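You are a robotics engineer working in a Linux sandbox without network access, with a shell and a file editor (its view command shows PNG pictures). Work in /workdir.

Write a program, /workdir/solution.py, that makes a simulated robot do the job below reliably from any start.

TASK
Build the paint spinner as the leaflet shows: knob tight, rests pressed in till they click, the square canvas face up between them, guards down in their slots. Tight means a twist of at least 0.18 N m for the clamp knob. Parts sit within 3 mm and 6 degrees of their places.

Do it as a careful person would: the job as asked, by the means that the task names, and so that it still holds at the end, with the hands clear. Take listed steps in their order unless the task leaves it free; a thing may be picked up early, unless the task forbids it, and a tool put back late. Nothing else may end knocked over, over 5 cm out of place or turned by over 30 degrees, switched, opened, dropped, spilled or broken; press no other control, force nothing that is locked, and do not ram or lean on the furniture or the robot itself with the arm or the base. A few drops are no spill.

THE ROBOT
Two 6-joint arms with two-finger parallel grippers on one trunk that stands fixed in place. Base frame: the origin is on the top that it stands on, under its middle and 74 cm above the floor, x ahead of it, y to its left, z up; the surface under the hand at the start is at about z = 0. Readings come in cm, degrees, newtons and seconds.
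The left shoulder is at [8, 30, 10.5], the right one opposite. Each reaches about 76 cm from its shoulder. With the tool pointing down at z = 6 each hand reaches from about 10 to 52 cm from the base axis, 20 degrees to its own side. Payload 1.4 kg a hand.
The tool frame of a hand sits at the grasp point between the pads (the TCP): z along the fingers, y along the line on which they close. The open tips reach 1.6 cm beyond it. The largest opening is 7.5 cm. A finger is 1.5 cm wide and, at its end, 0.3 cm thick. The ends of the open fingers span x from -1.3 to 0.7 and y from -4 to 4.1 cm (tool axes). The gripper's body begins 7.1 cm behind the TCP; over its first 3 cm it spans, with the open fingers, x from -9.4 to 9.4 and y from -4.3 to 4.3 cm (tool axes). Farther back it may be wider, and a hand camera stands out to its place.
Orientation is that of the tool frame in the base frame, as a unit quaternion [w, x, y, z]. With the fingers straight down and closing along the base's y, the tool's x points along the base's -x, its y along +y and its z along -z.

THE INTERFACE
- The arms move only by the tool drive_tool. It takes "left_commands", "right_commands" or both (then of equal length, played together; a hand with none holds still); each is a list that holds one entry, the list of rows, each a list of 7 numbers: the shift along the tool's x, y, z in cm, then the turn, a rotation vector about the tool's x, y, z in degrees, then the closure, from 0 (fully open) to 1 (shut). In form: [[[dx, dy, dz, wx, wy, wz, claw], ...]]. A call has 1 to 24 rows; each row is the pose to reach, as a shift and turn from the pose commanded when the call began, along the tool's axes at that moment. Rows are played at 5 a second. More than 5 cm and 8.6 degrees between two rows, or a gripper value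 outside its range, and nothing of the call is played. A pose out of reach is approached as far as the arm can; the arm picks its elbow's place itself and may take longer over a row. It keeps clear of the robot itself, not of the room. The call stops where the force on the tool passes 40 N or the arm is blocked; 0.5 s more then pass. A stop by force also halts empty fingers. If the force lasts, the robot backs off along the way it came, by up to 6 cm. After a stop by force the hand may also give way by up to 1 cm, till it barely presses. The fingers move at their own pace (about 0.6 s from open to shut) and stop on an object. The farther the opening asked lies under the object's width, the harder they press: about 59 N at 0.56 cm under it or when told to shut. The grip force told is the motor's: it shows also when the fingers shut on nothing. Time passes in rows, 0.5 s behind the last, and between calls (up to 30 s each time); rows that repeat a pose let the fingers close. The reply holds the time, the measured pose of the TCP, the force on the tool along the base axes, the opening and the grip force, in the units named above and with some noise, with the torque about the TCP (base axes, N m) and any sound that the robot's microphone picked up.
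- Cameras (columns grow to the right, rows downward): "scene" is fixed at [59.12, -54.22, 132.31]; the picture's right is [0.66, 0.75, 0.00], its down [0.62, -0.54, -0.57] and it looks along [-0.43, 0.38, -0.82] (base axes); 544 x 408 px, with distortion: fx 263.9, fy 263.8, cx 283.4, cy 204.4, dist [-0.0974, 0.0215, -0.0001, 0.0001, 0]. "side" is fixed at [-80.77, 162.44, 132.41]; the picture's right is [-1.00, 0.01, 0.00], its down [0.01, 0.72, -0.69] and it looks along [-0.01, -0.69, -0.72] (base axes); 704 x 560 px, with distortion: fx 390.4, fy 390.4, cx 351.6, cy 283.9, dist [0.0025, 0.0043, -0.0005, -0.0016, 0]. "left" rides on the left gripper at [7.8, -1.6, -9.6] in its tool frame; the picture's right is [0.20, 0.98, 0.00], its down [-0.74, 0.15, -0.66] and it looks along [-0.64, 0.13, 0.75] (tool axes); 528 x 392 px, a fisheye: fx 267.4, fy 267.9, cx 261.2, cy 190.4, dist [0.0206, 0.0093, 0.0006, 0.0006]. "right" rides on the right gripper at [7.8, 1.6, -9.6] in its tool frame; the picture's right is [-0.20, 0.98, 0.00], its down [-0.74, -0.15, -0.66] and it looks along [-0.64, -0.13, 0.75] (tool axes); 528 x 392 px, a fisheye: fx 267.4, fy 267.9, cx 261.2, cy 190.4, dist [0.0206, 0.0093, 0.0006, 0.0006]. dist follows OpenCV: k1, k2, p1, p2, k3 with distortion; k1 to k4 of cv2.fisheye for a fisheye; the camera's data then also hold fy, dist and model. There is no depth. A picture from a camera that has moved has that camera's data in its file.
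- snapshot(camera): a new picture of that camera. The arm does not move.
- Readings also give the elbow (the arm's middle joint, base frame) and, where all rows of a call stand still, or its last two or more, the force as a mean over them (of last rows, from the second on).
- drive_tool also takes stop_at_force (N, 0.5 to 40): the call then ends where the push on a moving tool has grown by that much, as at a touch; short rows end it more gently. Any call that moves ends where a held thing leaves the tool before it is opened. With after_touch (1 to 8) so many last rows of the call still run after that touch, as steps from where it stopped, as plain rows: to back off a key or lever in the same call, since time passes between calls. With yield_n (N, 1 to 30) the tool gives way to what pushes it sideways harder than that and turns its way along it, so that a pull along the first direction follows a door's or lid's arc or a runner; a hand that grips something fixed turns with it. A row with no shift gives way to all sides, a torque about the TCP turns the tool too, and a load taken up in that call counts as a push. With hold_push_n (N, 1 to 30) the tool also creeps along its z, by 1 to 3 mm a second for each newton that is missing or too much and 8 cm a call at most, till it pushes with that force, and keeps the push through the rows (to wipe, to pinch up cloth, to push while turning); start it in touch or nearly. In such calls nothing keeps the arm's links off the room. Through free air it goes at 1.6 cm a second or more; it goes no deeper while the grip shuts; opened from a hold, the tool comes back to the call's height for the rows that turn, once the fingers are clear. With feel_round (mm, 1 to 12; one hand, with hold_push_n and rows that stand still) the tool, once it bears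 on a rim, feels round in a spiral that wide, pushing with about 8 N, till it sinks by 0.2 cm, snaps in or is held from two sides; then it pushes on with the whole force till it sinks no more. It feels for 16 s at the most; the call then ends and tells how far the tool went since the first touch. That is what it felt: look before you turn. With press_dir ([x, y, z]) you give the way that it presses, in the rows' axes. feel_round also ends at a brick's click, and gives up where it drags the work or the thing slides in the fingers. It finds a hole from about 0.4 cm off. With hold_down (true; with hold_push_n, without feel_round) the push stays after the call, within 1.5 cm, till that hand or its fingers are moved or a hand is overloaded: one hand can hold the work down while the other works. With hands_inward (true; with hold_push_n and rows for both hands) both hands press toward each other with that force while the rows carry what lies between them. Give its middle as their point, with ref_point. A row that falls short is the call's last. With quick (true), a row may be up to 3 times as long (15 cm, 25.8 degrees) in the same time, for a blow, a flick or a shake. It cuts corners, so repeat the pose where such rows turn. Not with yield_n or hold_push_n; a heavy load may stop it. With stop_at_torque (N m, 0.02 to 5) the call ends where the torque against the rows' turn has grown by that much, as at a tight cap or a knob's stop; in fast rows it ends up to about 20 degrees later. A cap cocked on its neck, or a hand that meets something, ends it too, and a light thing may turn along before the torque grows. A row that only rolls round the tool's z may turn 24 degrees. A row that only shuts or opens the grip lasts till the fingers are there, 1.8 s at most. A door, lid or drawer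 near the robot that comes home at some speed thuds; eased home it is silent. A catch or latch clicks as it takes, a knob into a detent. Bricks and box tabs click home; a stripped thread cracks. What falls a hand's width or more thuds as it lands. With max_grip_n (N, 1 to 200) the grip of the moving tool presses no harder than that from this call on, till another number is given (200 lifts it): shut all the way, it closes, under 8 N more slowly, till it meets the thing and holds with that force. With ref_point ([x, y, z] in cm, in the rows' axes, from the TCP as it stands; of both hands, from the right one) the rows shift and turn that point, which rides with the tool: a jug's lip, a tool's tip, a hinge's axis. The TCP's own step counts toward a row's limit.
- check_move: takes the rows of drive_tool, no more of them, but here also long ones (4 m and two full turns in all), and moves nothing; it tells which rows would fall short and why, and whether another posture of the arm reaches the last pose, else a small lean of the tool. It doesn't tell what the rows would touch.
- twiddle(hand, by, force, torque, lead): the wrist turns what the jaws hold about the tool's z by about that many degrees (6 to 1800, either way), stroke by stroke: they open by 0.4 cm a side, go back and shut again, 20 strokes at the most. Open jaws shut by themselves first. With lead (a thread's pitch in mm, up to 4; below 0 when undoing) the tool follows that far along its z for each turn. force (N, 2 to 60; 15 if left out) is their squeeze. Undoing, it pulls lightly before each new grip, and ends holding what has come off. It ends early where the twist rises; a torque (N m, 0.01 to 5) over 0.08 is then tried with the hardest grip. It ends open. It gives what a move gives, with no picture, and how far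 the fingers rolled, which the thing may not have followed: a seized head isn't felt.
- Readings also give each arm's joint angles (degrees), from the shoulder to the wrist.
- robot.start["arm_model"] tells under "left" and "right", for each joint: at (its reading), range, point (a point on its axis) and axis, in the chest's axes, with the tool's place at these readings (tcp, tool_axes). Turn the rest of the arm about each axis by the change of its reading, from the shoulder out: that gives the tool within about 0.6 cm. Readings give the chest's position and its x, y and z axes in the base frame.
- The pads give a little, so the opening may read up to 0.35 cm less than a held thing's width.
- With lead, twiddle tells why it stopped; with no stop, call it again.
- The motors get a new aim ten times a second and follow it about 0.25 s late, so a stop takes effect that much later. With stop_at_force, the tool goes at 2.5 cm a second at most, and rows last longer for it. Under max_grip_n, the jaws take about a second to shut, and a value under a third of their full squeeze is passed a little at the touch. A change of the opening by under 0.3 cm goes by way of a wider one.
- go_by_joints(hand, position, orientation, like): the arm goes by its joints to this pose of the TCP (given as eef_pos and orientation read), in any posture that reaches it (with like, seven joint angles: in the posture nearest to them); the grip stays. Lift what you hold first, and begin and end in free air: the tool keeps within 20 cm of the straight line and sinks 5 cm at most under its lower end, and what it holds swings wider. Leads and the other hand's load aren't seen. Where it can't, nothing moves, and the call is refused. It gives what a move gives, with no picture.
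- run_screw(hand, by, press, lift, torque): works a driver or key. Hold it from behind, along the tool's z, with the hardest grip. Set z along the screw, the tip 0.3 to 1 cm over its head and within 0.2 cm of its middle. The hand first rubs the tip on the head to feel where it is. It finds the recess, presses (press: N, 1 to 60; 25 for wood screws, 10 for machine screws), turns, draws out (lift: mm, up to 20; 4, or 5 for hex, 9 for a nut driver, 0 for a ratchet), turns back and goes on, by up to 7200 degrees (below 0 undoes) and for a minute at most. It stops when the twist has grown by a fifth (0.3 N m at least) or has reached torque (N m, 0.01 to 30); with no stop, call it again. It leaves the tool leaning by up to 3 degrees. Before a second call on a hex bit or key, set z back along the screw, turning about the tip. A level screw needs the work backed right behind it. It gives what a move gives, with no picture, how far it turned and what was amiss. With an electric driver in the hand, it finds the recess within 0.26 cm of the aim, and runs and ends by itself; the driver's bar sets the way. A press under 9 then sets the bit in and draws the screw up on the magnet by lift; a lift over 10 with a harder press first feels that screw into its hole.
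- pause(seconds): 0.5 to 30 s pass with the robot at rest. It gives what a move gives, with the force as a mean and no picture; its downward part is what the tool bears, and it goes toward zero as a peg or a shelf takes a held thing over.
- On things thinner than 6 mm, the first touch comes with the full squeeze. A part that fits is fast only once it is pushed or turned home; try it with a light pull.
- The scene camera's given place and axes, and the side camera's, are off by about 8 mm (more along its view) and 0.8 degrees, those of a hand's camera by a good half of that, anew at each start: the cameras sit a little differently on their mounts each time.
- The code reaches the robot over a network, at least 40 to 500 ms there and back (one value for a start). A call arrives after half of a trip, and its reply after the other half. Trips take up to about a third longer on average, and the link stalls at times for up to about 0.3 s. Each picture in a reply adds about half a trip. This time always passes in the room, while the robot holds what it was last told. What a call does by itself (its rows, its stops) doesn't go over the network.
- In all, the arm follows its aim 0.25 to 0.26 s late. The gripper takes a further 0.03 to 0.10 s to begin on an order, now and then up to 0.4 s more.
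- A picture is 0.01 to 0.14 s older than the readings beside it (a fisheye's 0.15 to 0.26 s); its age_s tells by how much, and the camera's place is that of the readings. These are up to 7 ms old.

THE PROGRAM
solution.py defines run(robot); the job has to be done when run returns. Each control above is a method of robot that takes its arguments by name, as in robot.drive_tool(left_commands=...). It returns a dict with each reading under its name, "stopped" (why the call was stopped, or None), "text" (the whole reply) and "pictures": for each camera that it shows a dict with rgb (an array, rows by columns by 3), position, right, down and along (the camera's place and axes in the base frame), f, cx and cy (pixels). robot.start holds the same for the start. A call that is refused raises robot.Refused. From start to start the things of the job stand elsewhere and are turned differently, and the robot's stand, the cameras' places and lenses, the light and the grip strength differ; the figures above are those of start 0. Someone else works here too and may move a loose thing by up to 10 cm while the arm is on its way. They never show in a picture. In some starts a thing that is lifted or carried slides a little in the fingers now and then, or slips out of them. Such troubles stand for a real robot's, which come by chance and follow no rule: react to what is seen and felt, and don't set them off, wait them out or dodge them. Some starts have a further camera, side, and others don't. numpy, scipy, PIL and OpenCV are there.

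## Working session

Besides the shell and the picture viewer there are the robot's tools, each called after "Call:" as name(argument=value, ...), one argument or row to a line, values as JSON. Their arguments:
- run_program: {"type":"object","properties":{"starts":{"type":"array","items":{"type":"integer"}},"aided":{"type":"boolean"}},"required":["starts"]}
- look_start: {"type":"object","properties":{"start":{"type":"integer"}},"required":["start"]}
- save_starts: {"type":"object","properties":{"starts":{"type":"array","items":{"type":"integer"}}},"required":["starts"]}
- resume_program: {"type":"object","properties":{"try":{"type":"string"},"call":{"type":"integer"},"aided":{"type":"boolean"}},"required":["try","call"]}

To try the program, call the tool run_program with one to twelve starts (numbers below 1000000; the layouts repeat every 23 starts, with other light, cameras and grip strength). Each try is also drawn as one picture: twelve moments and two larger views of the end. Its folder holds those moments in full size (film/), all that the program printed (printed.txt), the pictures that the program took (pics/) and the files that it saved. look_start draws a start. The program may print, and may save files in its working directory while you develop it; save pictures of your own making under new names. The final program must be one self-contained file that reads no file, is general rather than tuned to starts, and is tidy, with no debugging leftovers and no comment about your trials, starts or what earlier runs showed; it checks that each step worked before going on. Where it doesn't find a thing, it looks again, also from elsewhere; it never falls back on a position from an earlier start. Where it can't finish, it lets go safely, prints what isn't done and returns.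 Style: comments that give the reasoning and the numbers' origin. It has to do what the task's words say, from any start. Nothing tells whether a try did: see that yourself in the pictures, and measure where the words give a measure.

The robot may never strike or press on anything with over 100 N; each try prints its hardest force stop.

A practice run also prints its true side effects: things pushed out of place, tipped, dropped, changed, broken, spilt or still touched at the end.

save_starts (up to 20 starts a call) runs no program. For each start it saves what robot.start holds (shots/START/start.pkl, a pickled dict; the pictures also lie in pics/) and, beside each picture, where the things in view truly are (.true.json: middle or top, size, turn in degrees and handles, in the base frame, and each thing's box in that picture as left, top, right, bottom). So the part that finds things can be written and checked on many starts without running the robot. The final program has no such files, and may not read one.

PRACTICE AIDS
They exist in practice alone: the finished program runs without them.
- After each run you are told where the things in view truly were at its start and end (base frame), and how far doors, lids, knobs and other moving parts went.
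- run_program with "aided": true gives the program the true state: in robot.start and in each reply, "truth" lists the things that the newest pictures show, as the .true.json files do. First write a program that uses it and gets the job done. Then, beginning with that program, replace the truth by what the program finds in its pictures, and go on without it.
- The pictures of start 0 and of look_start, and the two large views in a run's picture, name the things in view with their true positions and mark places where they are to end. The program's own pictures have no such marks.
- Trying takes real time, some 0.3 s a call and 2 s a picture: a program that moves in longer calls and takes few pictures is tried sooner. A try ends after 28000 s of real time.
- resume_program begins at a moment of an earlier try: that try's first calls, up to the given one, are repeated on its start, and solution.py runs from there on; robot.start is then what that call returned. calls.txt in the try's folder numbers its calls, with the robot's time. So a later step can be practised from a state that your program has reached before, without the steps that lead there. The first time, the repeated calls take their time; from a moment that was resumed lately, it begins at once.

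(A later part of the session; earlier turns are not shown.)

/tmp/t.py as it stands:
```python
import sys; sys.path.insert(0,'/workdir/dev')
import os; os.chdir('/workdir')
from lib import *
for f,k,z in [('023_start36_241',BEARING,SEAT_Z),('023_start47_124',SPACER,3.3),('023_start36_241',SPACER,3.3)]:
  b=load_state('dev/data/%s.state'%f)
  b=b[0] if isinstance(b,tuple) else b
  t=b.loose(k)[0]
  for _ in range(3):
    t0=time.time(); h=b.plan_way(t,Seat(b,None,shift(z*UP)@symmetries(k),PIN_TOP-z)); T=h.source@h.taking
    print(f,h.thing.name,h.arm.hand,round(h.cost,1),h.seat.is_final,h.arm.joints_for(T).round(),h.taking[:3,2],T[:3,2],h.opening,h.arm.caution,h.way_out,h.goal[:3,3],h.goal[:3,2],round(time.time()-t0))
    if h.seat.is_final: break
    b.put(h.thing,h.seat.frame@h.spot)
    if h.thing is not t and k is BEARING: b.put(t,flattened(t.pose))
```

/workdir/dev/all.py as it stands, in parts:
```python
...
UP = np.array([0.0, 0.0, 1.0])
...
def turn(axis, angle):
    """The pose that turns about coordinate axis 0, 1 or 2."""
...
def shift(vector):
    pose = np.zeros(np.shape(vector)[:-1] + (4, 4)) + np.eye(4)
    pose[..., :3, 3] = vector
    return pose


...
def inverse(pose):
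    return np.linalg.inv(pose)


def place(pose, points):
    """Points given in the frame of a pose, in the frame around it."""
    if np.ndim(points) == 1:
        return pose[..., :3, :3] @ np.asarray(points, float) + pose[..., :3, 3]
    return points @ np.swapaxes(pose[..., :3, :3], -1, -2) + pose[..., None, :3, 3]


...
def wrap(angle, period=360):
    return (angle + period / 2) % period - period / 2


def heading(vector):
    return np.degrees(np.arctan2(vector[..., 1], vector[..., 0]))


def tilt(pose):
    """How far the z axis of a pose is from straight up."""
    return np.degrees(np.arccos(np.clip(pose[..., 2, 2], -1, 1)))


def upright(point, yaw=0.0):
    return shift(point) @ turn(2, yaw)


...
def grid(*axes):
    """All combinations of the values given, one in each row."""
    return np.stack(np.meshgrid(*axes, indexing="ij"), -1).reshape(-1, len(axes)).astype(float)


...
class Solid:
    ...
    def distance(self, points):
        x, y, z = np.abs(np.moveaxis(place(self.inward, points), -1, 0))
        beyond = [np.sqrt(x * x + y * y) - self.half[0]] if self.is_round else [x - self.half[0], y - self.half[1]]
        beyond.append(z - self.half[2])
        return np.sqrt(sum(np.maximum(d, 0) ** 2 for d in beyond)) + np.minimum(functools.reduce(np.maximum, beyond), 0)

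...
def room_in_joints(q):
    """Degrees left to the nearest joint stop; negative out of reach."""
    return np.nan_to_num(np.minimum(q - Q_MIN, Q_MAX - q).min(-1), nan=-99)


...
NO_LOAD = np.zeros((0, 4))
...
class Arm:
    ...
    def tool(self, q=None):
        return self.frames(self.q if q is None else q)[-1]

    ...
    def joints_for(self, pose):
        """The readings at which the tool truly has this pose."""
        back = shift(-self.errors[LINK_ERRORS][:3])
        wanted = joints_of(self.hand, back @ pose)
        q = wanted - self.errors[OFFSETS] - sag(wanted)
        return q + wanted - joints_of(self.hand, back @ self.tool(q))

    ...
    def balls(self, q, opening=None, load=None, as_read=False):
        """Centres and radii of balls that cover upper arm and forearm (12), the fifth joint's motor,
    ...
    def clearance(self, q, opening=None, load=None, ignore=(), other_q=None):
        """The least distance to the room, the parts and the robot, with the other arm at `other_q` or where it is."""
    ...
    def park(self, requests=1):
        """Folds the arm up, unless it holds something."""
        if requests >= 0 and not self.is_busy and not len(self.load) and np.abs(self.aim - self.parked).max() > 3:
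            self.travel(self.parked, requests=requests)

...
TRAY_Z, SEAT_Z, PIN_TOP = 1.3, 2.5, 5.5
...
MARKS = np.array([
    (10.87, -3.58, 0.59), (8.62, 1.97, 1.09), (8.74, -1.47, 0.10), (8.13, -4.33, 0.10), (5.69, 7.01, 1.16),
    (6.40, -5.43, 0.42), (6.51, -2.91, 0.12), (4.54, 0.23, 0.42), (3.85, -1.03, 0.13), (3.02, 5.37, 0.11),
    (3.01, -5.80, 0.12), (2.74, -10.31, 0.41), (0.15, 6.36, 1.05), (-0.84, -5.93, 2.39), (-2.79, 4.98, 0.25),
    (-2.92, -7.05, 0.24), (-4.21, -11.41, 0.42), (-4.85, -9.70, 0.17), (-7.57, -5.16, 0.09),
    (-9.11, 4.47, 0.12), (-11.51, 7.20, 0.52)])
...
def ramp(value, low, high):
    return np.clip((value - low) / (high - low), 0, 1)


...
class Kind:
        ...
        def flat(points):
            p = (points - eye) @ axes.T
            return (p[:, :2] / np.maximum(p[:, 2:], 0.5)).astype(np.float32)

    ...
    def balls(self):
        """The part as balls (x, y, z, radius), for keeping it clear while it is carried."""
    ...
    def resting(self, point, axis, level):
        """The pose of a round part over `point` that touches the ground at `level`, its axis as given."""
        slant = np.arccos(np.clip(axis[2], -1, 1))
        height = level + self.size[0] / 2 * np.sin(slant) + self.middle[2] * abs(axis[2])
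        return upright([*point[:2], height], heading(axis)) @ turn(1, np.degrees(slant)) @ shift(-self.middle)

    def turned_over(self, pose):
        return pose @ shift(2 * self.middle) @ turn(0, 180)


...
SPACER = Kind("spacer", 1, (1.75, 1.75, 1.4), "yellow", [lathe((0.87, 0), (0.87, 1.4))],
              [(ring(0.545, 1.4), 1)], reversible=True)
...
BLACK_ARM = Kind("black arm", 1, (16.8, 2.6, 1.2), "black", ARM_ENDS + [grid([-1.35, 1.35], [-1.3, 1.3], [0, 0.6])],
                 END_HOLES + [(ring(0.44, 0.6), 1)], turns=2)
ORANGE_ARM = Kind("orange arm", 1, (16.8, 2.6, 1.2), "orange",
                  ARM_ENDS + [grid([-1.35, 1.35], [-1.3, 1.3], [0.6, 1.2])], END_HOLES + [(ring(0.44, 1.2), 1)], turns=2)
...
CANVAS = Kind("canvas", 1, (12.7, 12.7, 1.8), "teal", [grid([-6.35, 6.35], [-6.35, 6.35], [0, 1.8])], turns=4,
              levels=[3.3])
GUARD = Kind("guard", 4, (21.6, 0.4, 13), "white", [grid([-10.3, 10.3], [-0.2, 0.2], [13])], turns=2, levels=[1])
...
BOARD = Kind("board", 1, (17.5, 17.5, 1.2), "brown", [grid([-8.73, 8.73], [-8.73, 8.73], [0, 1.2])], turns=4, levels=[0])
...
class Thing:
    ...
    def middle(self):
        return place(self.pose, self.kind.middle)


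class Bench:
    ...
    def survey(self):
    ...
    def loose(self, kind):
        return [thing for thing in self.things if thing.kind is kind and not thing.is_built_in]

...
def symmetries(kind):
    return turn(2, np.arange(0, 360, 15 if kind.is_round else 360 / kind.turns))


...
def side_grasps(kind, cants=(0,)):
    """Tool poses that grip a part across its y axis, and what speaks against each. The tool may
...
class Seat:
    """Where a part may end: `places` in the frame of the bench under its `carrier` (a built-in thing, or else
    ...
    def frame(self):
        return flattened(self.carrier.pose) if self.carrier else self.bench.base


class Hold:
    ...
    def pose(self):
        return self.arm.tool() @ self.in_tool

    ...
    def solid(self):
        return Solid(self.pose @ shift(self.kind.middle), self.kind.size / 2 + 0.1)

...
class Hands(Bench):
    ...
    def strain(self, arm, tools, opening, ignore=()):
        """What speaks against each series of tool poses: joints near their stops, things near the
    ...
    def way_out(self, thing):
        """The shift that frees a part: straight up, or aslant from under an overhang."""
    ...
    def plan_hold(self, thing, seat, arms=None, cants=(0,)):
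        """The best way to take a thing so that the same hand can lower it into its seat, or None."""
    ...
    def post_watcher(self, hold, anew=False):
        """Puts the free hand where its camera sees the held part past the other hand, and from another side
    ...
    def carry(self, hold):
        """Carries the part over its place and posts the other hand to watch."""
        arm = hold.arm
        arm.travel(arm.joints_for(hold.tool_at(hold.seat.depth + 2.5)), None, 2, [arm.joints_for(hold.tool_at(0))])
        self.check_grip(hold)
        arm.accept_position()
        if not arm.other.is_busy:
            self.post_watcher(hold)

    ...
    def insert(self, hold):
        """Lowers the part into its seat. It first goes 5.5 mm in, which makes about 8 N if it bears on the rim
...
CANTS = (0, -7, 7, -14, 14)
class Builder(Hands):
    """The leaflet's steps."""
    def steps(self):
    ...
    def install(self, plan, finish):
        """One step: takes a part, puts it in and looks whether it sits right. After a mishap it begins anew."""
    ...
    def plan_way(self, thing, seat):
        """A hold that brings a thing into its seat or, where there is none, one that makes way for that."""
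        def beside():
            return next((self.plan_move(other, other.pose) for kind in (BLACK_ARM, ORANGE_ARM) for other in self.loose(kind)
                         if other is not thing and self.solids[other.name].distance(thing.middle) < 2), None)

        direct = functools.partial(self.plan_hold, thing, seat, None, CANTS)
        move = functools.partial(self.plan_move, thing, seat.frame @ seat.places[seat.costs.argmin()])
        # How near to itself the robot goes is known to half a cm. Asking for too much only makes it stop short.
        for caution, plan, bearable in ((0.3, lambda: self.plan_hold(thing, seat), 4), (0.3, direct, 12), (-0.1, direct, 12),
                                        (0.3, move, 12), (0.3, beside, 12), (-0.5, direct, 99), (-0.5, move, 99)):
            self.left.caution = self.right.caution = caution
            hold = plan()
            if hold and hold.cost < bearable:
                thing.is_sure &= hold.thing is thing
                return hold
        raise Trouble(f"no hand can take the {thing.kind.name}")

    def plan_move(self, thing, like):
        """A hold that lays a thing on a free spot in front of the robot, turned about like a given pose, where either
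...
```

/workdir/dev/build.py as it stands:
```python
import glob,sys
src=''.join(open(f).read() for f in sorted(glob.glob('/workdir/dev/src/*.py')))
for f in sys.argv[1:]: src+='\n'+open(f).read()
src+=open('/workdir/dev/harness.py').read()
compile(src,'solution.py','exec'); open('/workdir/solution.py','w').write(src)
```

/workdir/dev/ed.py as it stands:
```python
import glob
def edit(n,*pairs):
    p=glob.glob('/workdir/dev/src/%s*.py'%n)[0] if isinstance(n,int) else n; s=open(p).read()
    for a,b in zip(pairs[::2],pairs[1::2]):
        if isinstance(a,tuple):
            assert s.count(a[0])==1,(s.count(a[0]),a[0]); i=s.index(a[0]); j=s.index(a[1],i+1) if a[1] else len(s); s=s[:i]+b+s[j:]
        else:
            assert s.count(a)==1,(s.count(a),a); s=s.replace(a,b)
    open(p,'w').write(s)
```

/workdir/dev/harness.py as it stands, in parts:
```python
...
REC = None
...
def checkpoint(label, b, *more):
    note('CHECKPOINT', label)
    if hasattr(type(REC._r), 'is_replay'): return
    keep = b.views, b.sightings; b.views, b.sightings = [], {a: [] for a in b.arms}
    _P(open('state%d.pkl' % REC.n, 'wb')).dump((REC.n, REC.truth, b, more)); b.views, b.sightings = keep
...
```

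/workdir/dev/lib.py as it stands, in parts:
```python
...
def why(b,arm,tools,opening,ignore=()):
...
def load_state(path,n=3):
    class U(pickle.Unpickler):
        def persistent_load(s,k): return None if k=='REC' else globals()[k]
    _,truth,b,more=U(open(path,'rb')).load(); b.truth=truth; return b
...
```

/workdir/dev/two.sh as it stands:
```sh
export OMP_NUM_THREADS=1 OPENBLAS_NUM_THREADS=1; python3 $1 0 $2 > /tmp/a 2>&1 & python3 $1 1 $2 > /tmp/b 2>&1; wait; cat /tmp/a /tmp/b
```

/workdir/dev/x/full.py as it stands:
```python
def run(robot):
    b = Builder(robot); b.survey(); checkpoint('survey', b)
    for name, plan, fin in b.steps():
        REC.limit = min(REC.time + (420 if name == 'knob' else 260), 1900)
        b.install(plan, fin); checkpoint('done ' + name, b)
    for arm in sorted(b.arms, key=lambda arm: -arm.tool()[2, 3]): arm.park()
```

```bash
cd /workdir && python3 - <<'E'
import sys; sys.path.insert(0,'dev')
from ed import edit
edit(70,('    def plan_move','    # Bearings, spacer'),'''    def plan_move(self, thing, like):
        """A hold that lays a thing on a free spot where it can be taken anew: an arm before the robot and turned
        `like` a given pose, a round part in the tray. The bench stops the hand from turning a part that lies on its
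        side by more than 70 degrees, but let go at a slant of up to 30 it rights itself. Or else it is left lying."""
        kind = thing.kind
        if kind.is_round:
            slants = (-90, -30, -20, 0, 20, 30, 90) if tilt(thing.pose) > 60 else (0,)
            x, y, yaw, slant = grid([-6, 0, 6], [-6, 0, 6], range(0, 360, 45), slants).T
            axes = (turn(2, yaw) @ turn(1, slant))[:, :3, 2]
            heights = [kind.resting([0, 0], axis, TRAY_Z) @ shift(kind.middle) for axis in axes]
            places = upright(place(self.base, np.c_[x, y, np.array(heights)[:, 2, 3]]), yaw) @ turn(1, slant) @ shift(-kind.middle)
            costs = np.abs(slant) / 18 + 2 * ramp(cdist(np.c_[x, y], MARKS[:, :2]).min(1), 4, 2)
        else:
            x, y, yaw = grid([17, 21, 25], range(-24, 13, 6), range(0, 360, 30)).T
            places = upright(np.c_[x, y, 0 * x], yaw)
            costs = np.abs(wrap(yaw - heading(like[:3, 0]), 180)) / 20
        gaps = np.min([solid.distance(place(places, kind.balls()[:, :3])).min(1) for name, solid in self.solids.items()
                       if not name.startswith(("bench", "tray", "clutter", thing.name))], 0)
        seat = Seat(self, None, inverse(self.base) @ places[gaps > 2], 1, (costs + 3 * ramp(gaps, 5, 2))[gaps > 2], False)
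        return self.plan_hold(thing, seat) or self.plan_hold(thing, seat, None, CANTS) if len(seat.places) else None

''')
E
sed -i 's/    b.put(h.thing,h.seat.frame@h.spot)/    P=h.seat.frame@h.spot; b.put(h.thing,P if tilt(P)>60 or tilt(P)<1 else shift(TRAY_Z*UP)@flattened(P))/' /tmp/t.py; python3 /tmp/t.py
```

```text
023_start36_241 orange arm 219 right 2.4 False [ 42. -18. 144.  50.  -3. -46.] [ 0.1   0.   -0.99] [ 0.01  0.1  -0.99] 4.800000000000001 0.3 [2.13 1.23 1.72] [ 21. -24.   0.] [ 0. -0.  1.] 13
023_start36_241 bearing 246 right 1.5 True [-31. -13. 145.  59.  -5.  25.] [-0.21  0.   -0.98] [-0.11  0.18 -0.98] 3.7 0.3 [0. 0. 3.] [ 39.33 -18.59   2.5 ] [ 0. -0.  1.] 1Traceback (most recent call last):
  File "/tmp/t.py", line 9, in <module>
    t0=time.time(); h=b.plan_way(t,Seat(b,None,shift(z*UP)@symmetries(k),PIN_TOP-z)); T=h.source@h.taking
                      ~~~~~~~~~~^^^^^^^^^^^^^^^^^^^^^^^^^^^^^^^^^^^^^^^^^^^^^^^^^^^^
  File "/workdir/dev/all.py", line 2105, in plan_way
    raise Trouble(f"no hand can take the {thing.kind.name}")
lib.Trouble: no hand can take the spacer
```

```bash
cd /workdir && cat > /tmp/t2.py <<'E'
import sys; sys.path.insert(0,'/workdir/dev')
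import os; os.chdir('/workdir')
from lib import *
b=load_state('dev/data/023_start47_124.state'); b=b[0] if isinstance(b,tuple) else b
t=b.loose(SPACER)[0]; print(t.middle,t.pose[:3,2],b.base[:3,3],heading(b.base[:3,0]),[(o.name,o.middle.round(1),heading(o.pose[:3,0]).round()) for o in b.things if o.kind in (ORANGE_ARM,BLACK_ARM,GUARD,CANVAS,BOARD)], b.right.parked, b.right.tool(b.right.parked)[:3,3])
tk=side_grasps(SPACER)[0]; S=t.pose@symmetries(SPACER); S=np.vstack([S,SPACER.turned_over(S)])
for arm in b.arms:
    arm.other.q=arm.other.parked; arm.caution=0
    T=(S[:,None]@tk).reshape(-1,4,4)
    print(arm.hand,why(b,arm,T,2.85))
    q=arm.joints_for(T); ok=np.flatnonzero(room_in_joints(q)>2); g=arm.clearance(q[ok],2.85,NO_LOAD,['clutter','other arm']); g2=arm.clearance(q[ok],2.85,NO_LOAD,['clutter'])
    for i in np.argsort(-g)[:6]: print(' ',q[ok[i]].round(),T[ok[i]][:3,2],T[ok[i]][:3,0],g[i].round(2),g2[i].round(2),-84+6*(ok[i]%len(tk)))
E
python3 /tmp/t2.py
```

```text
[ 20.62 -22.98   0.84] [ 1.   -0.01  0.01] [ 34.68 -14.21   0.  ] 0.2756324887914559 [('guard 101', array([26.7,  8. ,  7.5]), np.float64(170.0)), ('guard 103', array([26.5,  4. ,  7.5]), np.float64(170.0)), ('guard 100', array([27.4, 12. ,  7.5]), np.float64(170.0)), ('guard 102', array([28.3, 15.9,  7.5]), np.float64(170.0)), ('canvas 107', array([ 41.5, -37.4,   4.2]), np.float64(91.0)), ('board 108', array([ 25.5, -38.2,   0.6]), np.float64(1.0)), ('orange arm 112', array([ 17.2, -19.1,   0.6]), np.float64(90.0)), ('black arm 113', array([ 11.3, -13.9,   0.6]), np.float64(87.0))] [-36.26 -25.    90.    80.     0.     0.  ] [ 22.62 -42.42  28.19]
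left ([('joints', 1211), ('own', 95), ('bench:0.2', 16), ('bench:1.3', 16), ('rim 2:0.9', 9), ('rim 2:0.4', 9), ('post 2:1.2', 8)], (-0.07, 'bench:0.2', 'bench', 1439, array([-79.,  47.,  63.,  52.,   4.,  99.])))
  [-79.  47.  63.  52.   4.  99.] [ 0.01 -0.26 -0.97] [ 1.   -0.01  0.01] -0.07 -0.07 90
  [-81.  46.  66.  49.  -2.  97.] [ 0.12 -0.26 -0.96] [0.99 0.01 0.12] -0.11 -0.11 84
  [-76.  48.  60.  55.  10. 101.] [-0.09 -0.25 -0.96] [ 1.   -0.04 -0.09] -0.11 -0.11 -84
  [-77.  45.  66.  45. -19. -79.] [ 0.42 -0.24 -0.88] [-0.91 -0.09 -0.41] -0.26 -0.26 -66
  [-75.  47.  63.  48. -12. -78.] [ 0.32 -0.25 -0.91] [-0.95 -0.07 -0.31] -0.4 -0.4 -72
  [-77.  35.  90.  22.   8.  99.] [ 0.01 -0.5  -0.87] [ 1.   -0.01  0.01] -0.42 -0.42 90
right ([('joints', 1035), ('wrist', 139), ('bench:4.4', 100), ('own', 38), ('post 2:0.9', 13), ('post 2:1.2', 12), ('post 1:4.4', 12)], (-0.27, 'post 2:0.9', 'post 2', 1053, array([ 46., -22., 148.,  47.,  28.,  46.])))
  [ 46. -22. 148.  47.  28.  46.] [ 0.42 -0.24 -0.88] [-0.91 -0.09 -0.41] -0.27 -0.27 -66
  [ 41. -17. 145.  49.  23.  43.] [ 0.32 -0.25 -0.91] [-0.95 -0.07 -0.31] -0.41 -0.41 -72
  [  57.   -1.  139.   69.   16. -114.] [ 0.01 -0.5  -0.87] [ 1.   -0.01  0.01] -0.43 -0.43 90
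  [  61.   -3.  142.   66.   20. -111.] [ 0.11 -0.5  -0.86] [0.99 0.04 0.11] -0.46 -0.46 84
  [  66.   -5.  146.   64.   23. -107.] [ 0.21 -0.49 -0.84] [0.98 0.09 0.19] -0.5 -0.5 78
  [ 38. -13. 141.  52.  20.  41.] [ 0.22 -0.25 -0.94] [-0.98 -0.04 -0.22] -0.52 -0.52 -78
```

```bash
cd /workdir && python3 - <<'E'
import sys; sys.path.insert(0,'dev')
from ed import edit
edit(60,'''            costs.flat[some] = np.where(gaps.min(1) > 0.05, 3 * ramp(gaps[:, 1:].min(1), 0.7, 0) ** 2, np.inf)''',
'''            at_first, later = gaps[:, 0], gaps[:, 1:].min(1)
            costs.flat[some] = np.where(np.minimum(at_first + 0.15, later) > 0.05,
                                        3 * ramp(later, 0.7, 0) ** 2 + 4 * ramp(at_first, 0.05, -0.1), np.inf)''',
"At a series' first pose the fingertips may all but touch the ground.","At a series' first pose the fingertips may just touch the ground.",
'place(tool, [-0.15, 0, 1.1])','place(tool, [-0.15, 0, 1.6 - 0.22 * kind.size[0]])')
edit(70,'grid([-6, 0, 6], [-6, 0, 6], range(0, 360, 45), slants)','grid([-5.5, 0, 5.5], [-5.5, 0, 5.5], range(0, 360, 30), slants)')
E
python3 /tmp/t.py
```

```text
023_start36_241 orange arm 219 right 2.4 False [ 42. -18. 144.  50.  -3. -46.] [ 0.1   0.   -0.99] [ 0.01  0.1  -0.99] 4.800000000000001 0.3 [2.13 1.23 1.72] [ 21. -24.   0.] [ 0. -0.  1.] 14
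023_start36_241 bearing 246 right 1.5 True [-31. -13. 145.  59.  -5.  25.] [-0.21  0.   -0.98] [-0.11  0.18 -0.98] 3.7 0.3 [0. 0. 3.] [ 39.33 -18.59   2.5 ] [ 0. -0.  1.] 0Traceback (most recent call last):
  File "/tmp/t.py", line 9, in <module>
    t0=time.time(); h=b.plan_way(t,Seat(b,None,shift(z*UP)@symmetries(k),PIN_TOP-z)); T=h.source@h.taking
                      ~~~~~~~~~~^^^^^^^^^^^^^^^^^^^^^^^^^^^^^^^^^^^^^^^^^^^^^^^^^^^^
  File "/workdir/dev/all.py", line 2107, in plan_way
    raise Trouble(f"no hand can take the {thing.kind.name}")
lib.Trouble: no hand can take the spacer
```

```bash
cd /workdir && cat >> /tmp/t2.py <<'E'
arm=b.left; arm.other.q=arm.other.parked
T=(S[:,None]@tk).reshape(-1,4,4); back=shift(-1.5*UP)
ser=np.stack([T,shift(.6*UP)@T,T@back,T@back@back],1); c=b.strain(arm,ser,2.85); o=np.argsort(c)[:4]; print(c[o],-84+6*(o%len(tk)))
wo=b.way_out(t); print(wo, b.strain(arm,shift(np.outer([0,.2,.6,1],wo))@T[o][:,None],1.45,[t.name]))
import lib
ph=b.plan_hold
def spy(th,seat,*a):
    at=seat.frame@seat.places[:,None]@tk[o%len(tk)]
    print(len(seat.places),why(b,arm,at[:,0],2.75,[t.name]))
    s=b.strain(arm,np.stack([at,shift(.6*UP)@at,at@back@back,shift(3.5*UP)@at],2),2.75,[t.name]); print(s.min(0))
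b.plan_hold=spy; b.plan_move(t,t.pose)
E
python3 /tmp/t2.py | tail -6
```

```text
[0.82 1.93 2.89  inf] [ 90  84 -84  48]
[0. 0. 3.] [0.38 0.4  0.74  inf]
672 ([('joints', 547), ('bench:2.3', 66), ('tray:2.3', 27), ('ok', 18), ('guard 10:4.4', 9), ('orange a:2.3', 4), ('guard 10:4.6', 1)], (0.49, 'ok', 'tray', 391, array([-59.,  47.,  58.,  72.,   2.,  88.])))
[0.07 0.16 0.   0.  ]
672 ([('joints', 547), ('bench:2.3', 66), ('tray:2.3', 27), ('ok', 18), ('guard 10:4.4', 9), ('orange a:2.3', 4), ('guard 10:4.6', 1)], (0.49, 'ok', 'tray', 391, array([-59.,  47.,  58.,  72.,   2.,  88.])))
[0.07 0.16 0.   0.  ]
```

```bash
cd /workdir && python3 - <<'E'
import sys; sys.path.insert(0,'dev')
from ed import edit
edit(60,"later = placing.min(0) + costs + (arm","later = placing.min(0) + costs * (1 if seat.is_final else 0.15) + (arm")
E
python3 /tmp/t.py
```

```text
023_start36_241 orange arm 219 right 2.4 False [ 46. -13. 141.  52.   1. -42.] [ 0.  0. -1.] [ 0. -0. -1.] 4.800000000000001 0.3 [2.13 1.23 1.72] [ 21. -24.   0.] [0. 0. 1.] 15
023_start36_241 bearing 246 right 1.5 True [-31. -13. 145.  59.  -5.  25.] [-0.21  0.   -0.98] [-0.11  0.18 -0.98] 3.7 0.3 [0. 0. 3.] [ 39.33 -18.59   2.5 ] [ 0. -0.  1.] 0
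023_start47_124 spacer 128 left 13.1 False [-79.  47.  63.  52.   4.  99.] [1. 0. 0.] [ 0.01 -0.26 -0.97] 2.85 -0.5 [0. 0. 3.] [29.51 -8.13  2.17] [-0.5  -0.87  0.  ] 26
023_start47_124 spacer 128 right 4.2 False [ 37.  -7. 138.  16. -13. -14.] [-0.81  0.   -0.59] [ 0.29  0.51 -0.81] 3.95 0.3 [0. 0. 3.] [ 29.36 -14.54   1.74] [-0.25  0.43  0.87] 12
023_start47_124 spacer 128 right 0.0 True [ 34.   9. 115.  50.  -1.  -6.] [ 0.1   0.   -0.99] [ 0.07  0.07 -0.99] 3.95 0.3 [0. 0. 3.] [ 34.68 -14.21   3.3 ] [-0. -0.  1.] 0
023_start36_241 spacer 235 right 5.8 False [-20. -11. 143.  21. -15. -31.] [-0.87  0.   -0.5 ] [ 0.51  0.11 -0.85] 3.95 0.3 [0. 0. 3.] [ 34.   -18.9    1.74] [-0.25  0.43  0.87] 9
023_start36_241 spacer 235 right 0.0 True [ 21.  13. 111.  50.   1.   3.] [ 0.1   0.   -0.99] [ 0.1   0.03 -0.99] 3.95 0.3 [0. 0. 3.] [ 39.33 -18.59   3.3 ] [-0. -0.  1.] 0
```

```bash
cd /workdir && python3 - <<'E'
import sys; sys.path.insert(0,'dev')
from ed import edit
edit(70,"(0.3, move, 12), (0.3, beside, 12)","(0.3, move, 16), (0.3, beside, 16)",
"                thing.is_sure &= hold.thing is thing\n","                thing.is_sure = hold.thing.is_sure = hold.seat.is_final\n")
edit(60,"        if not arm.other.is_busy:\n            self.post_watcher(hold)","        if hold.seat.is_final and not arm.other.is_busy:\n            self.post_watcher(hold)")
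open('dev/x/full.py','w').write('''def run(robot):
    b = Builder(robot); b.survey(); checkpoint('survey', b)
    for name, plan, fin in b.steps():
        REC.limit = min(REC.time + (450 if name == 'knob' else 380), 2200)
        b.install(plan, fin); checkpoint('done ' + name, b)
    for arm in sorted(b.arms, key=lambda arm: -arm.tool()[2, 3]): arm.park()
''')
E
rm -rf dev/src_024; cp -r dev/src dev/src_024; python3 dev/build.py dev/x/full.py && (time sh dev/two.sh dev/t11.py '[2,6]')
```

```text
2 BEA r2 SPA r0 BEA r5 HUB r1 BLA r3 ORA r0 KNO r0 RES (1,0) r0 RES (1,75) r0 RES (1,90) r0 RES (1,90) r0 CAN r4 GUA NLFR9 r0 GUA l1 GUA l5 GUA r1 | cpu 71 sim 1397
6 BEA r0 SPA r2 r0 [25s] BEA r0 HUB r0 BLA r1 ORA r1 KNO r0 RES (4,0) r1 RES (17,-75) r2 RES (11,0) r1 RES (8,165) r1 CAN r3 GUA LNFR4 l0 GUA l0 GUA r2 GUA l3 | cpu 88 sim 1334
real	1m28.687s
user	2m33.677s
sys	0m4.002s
```

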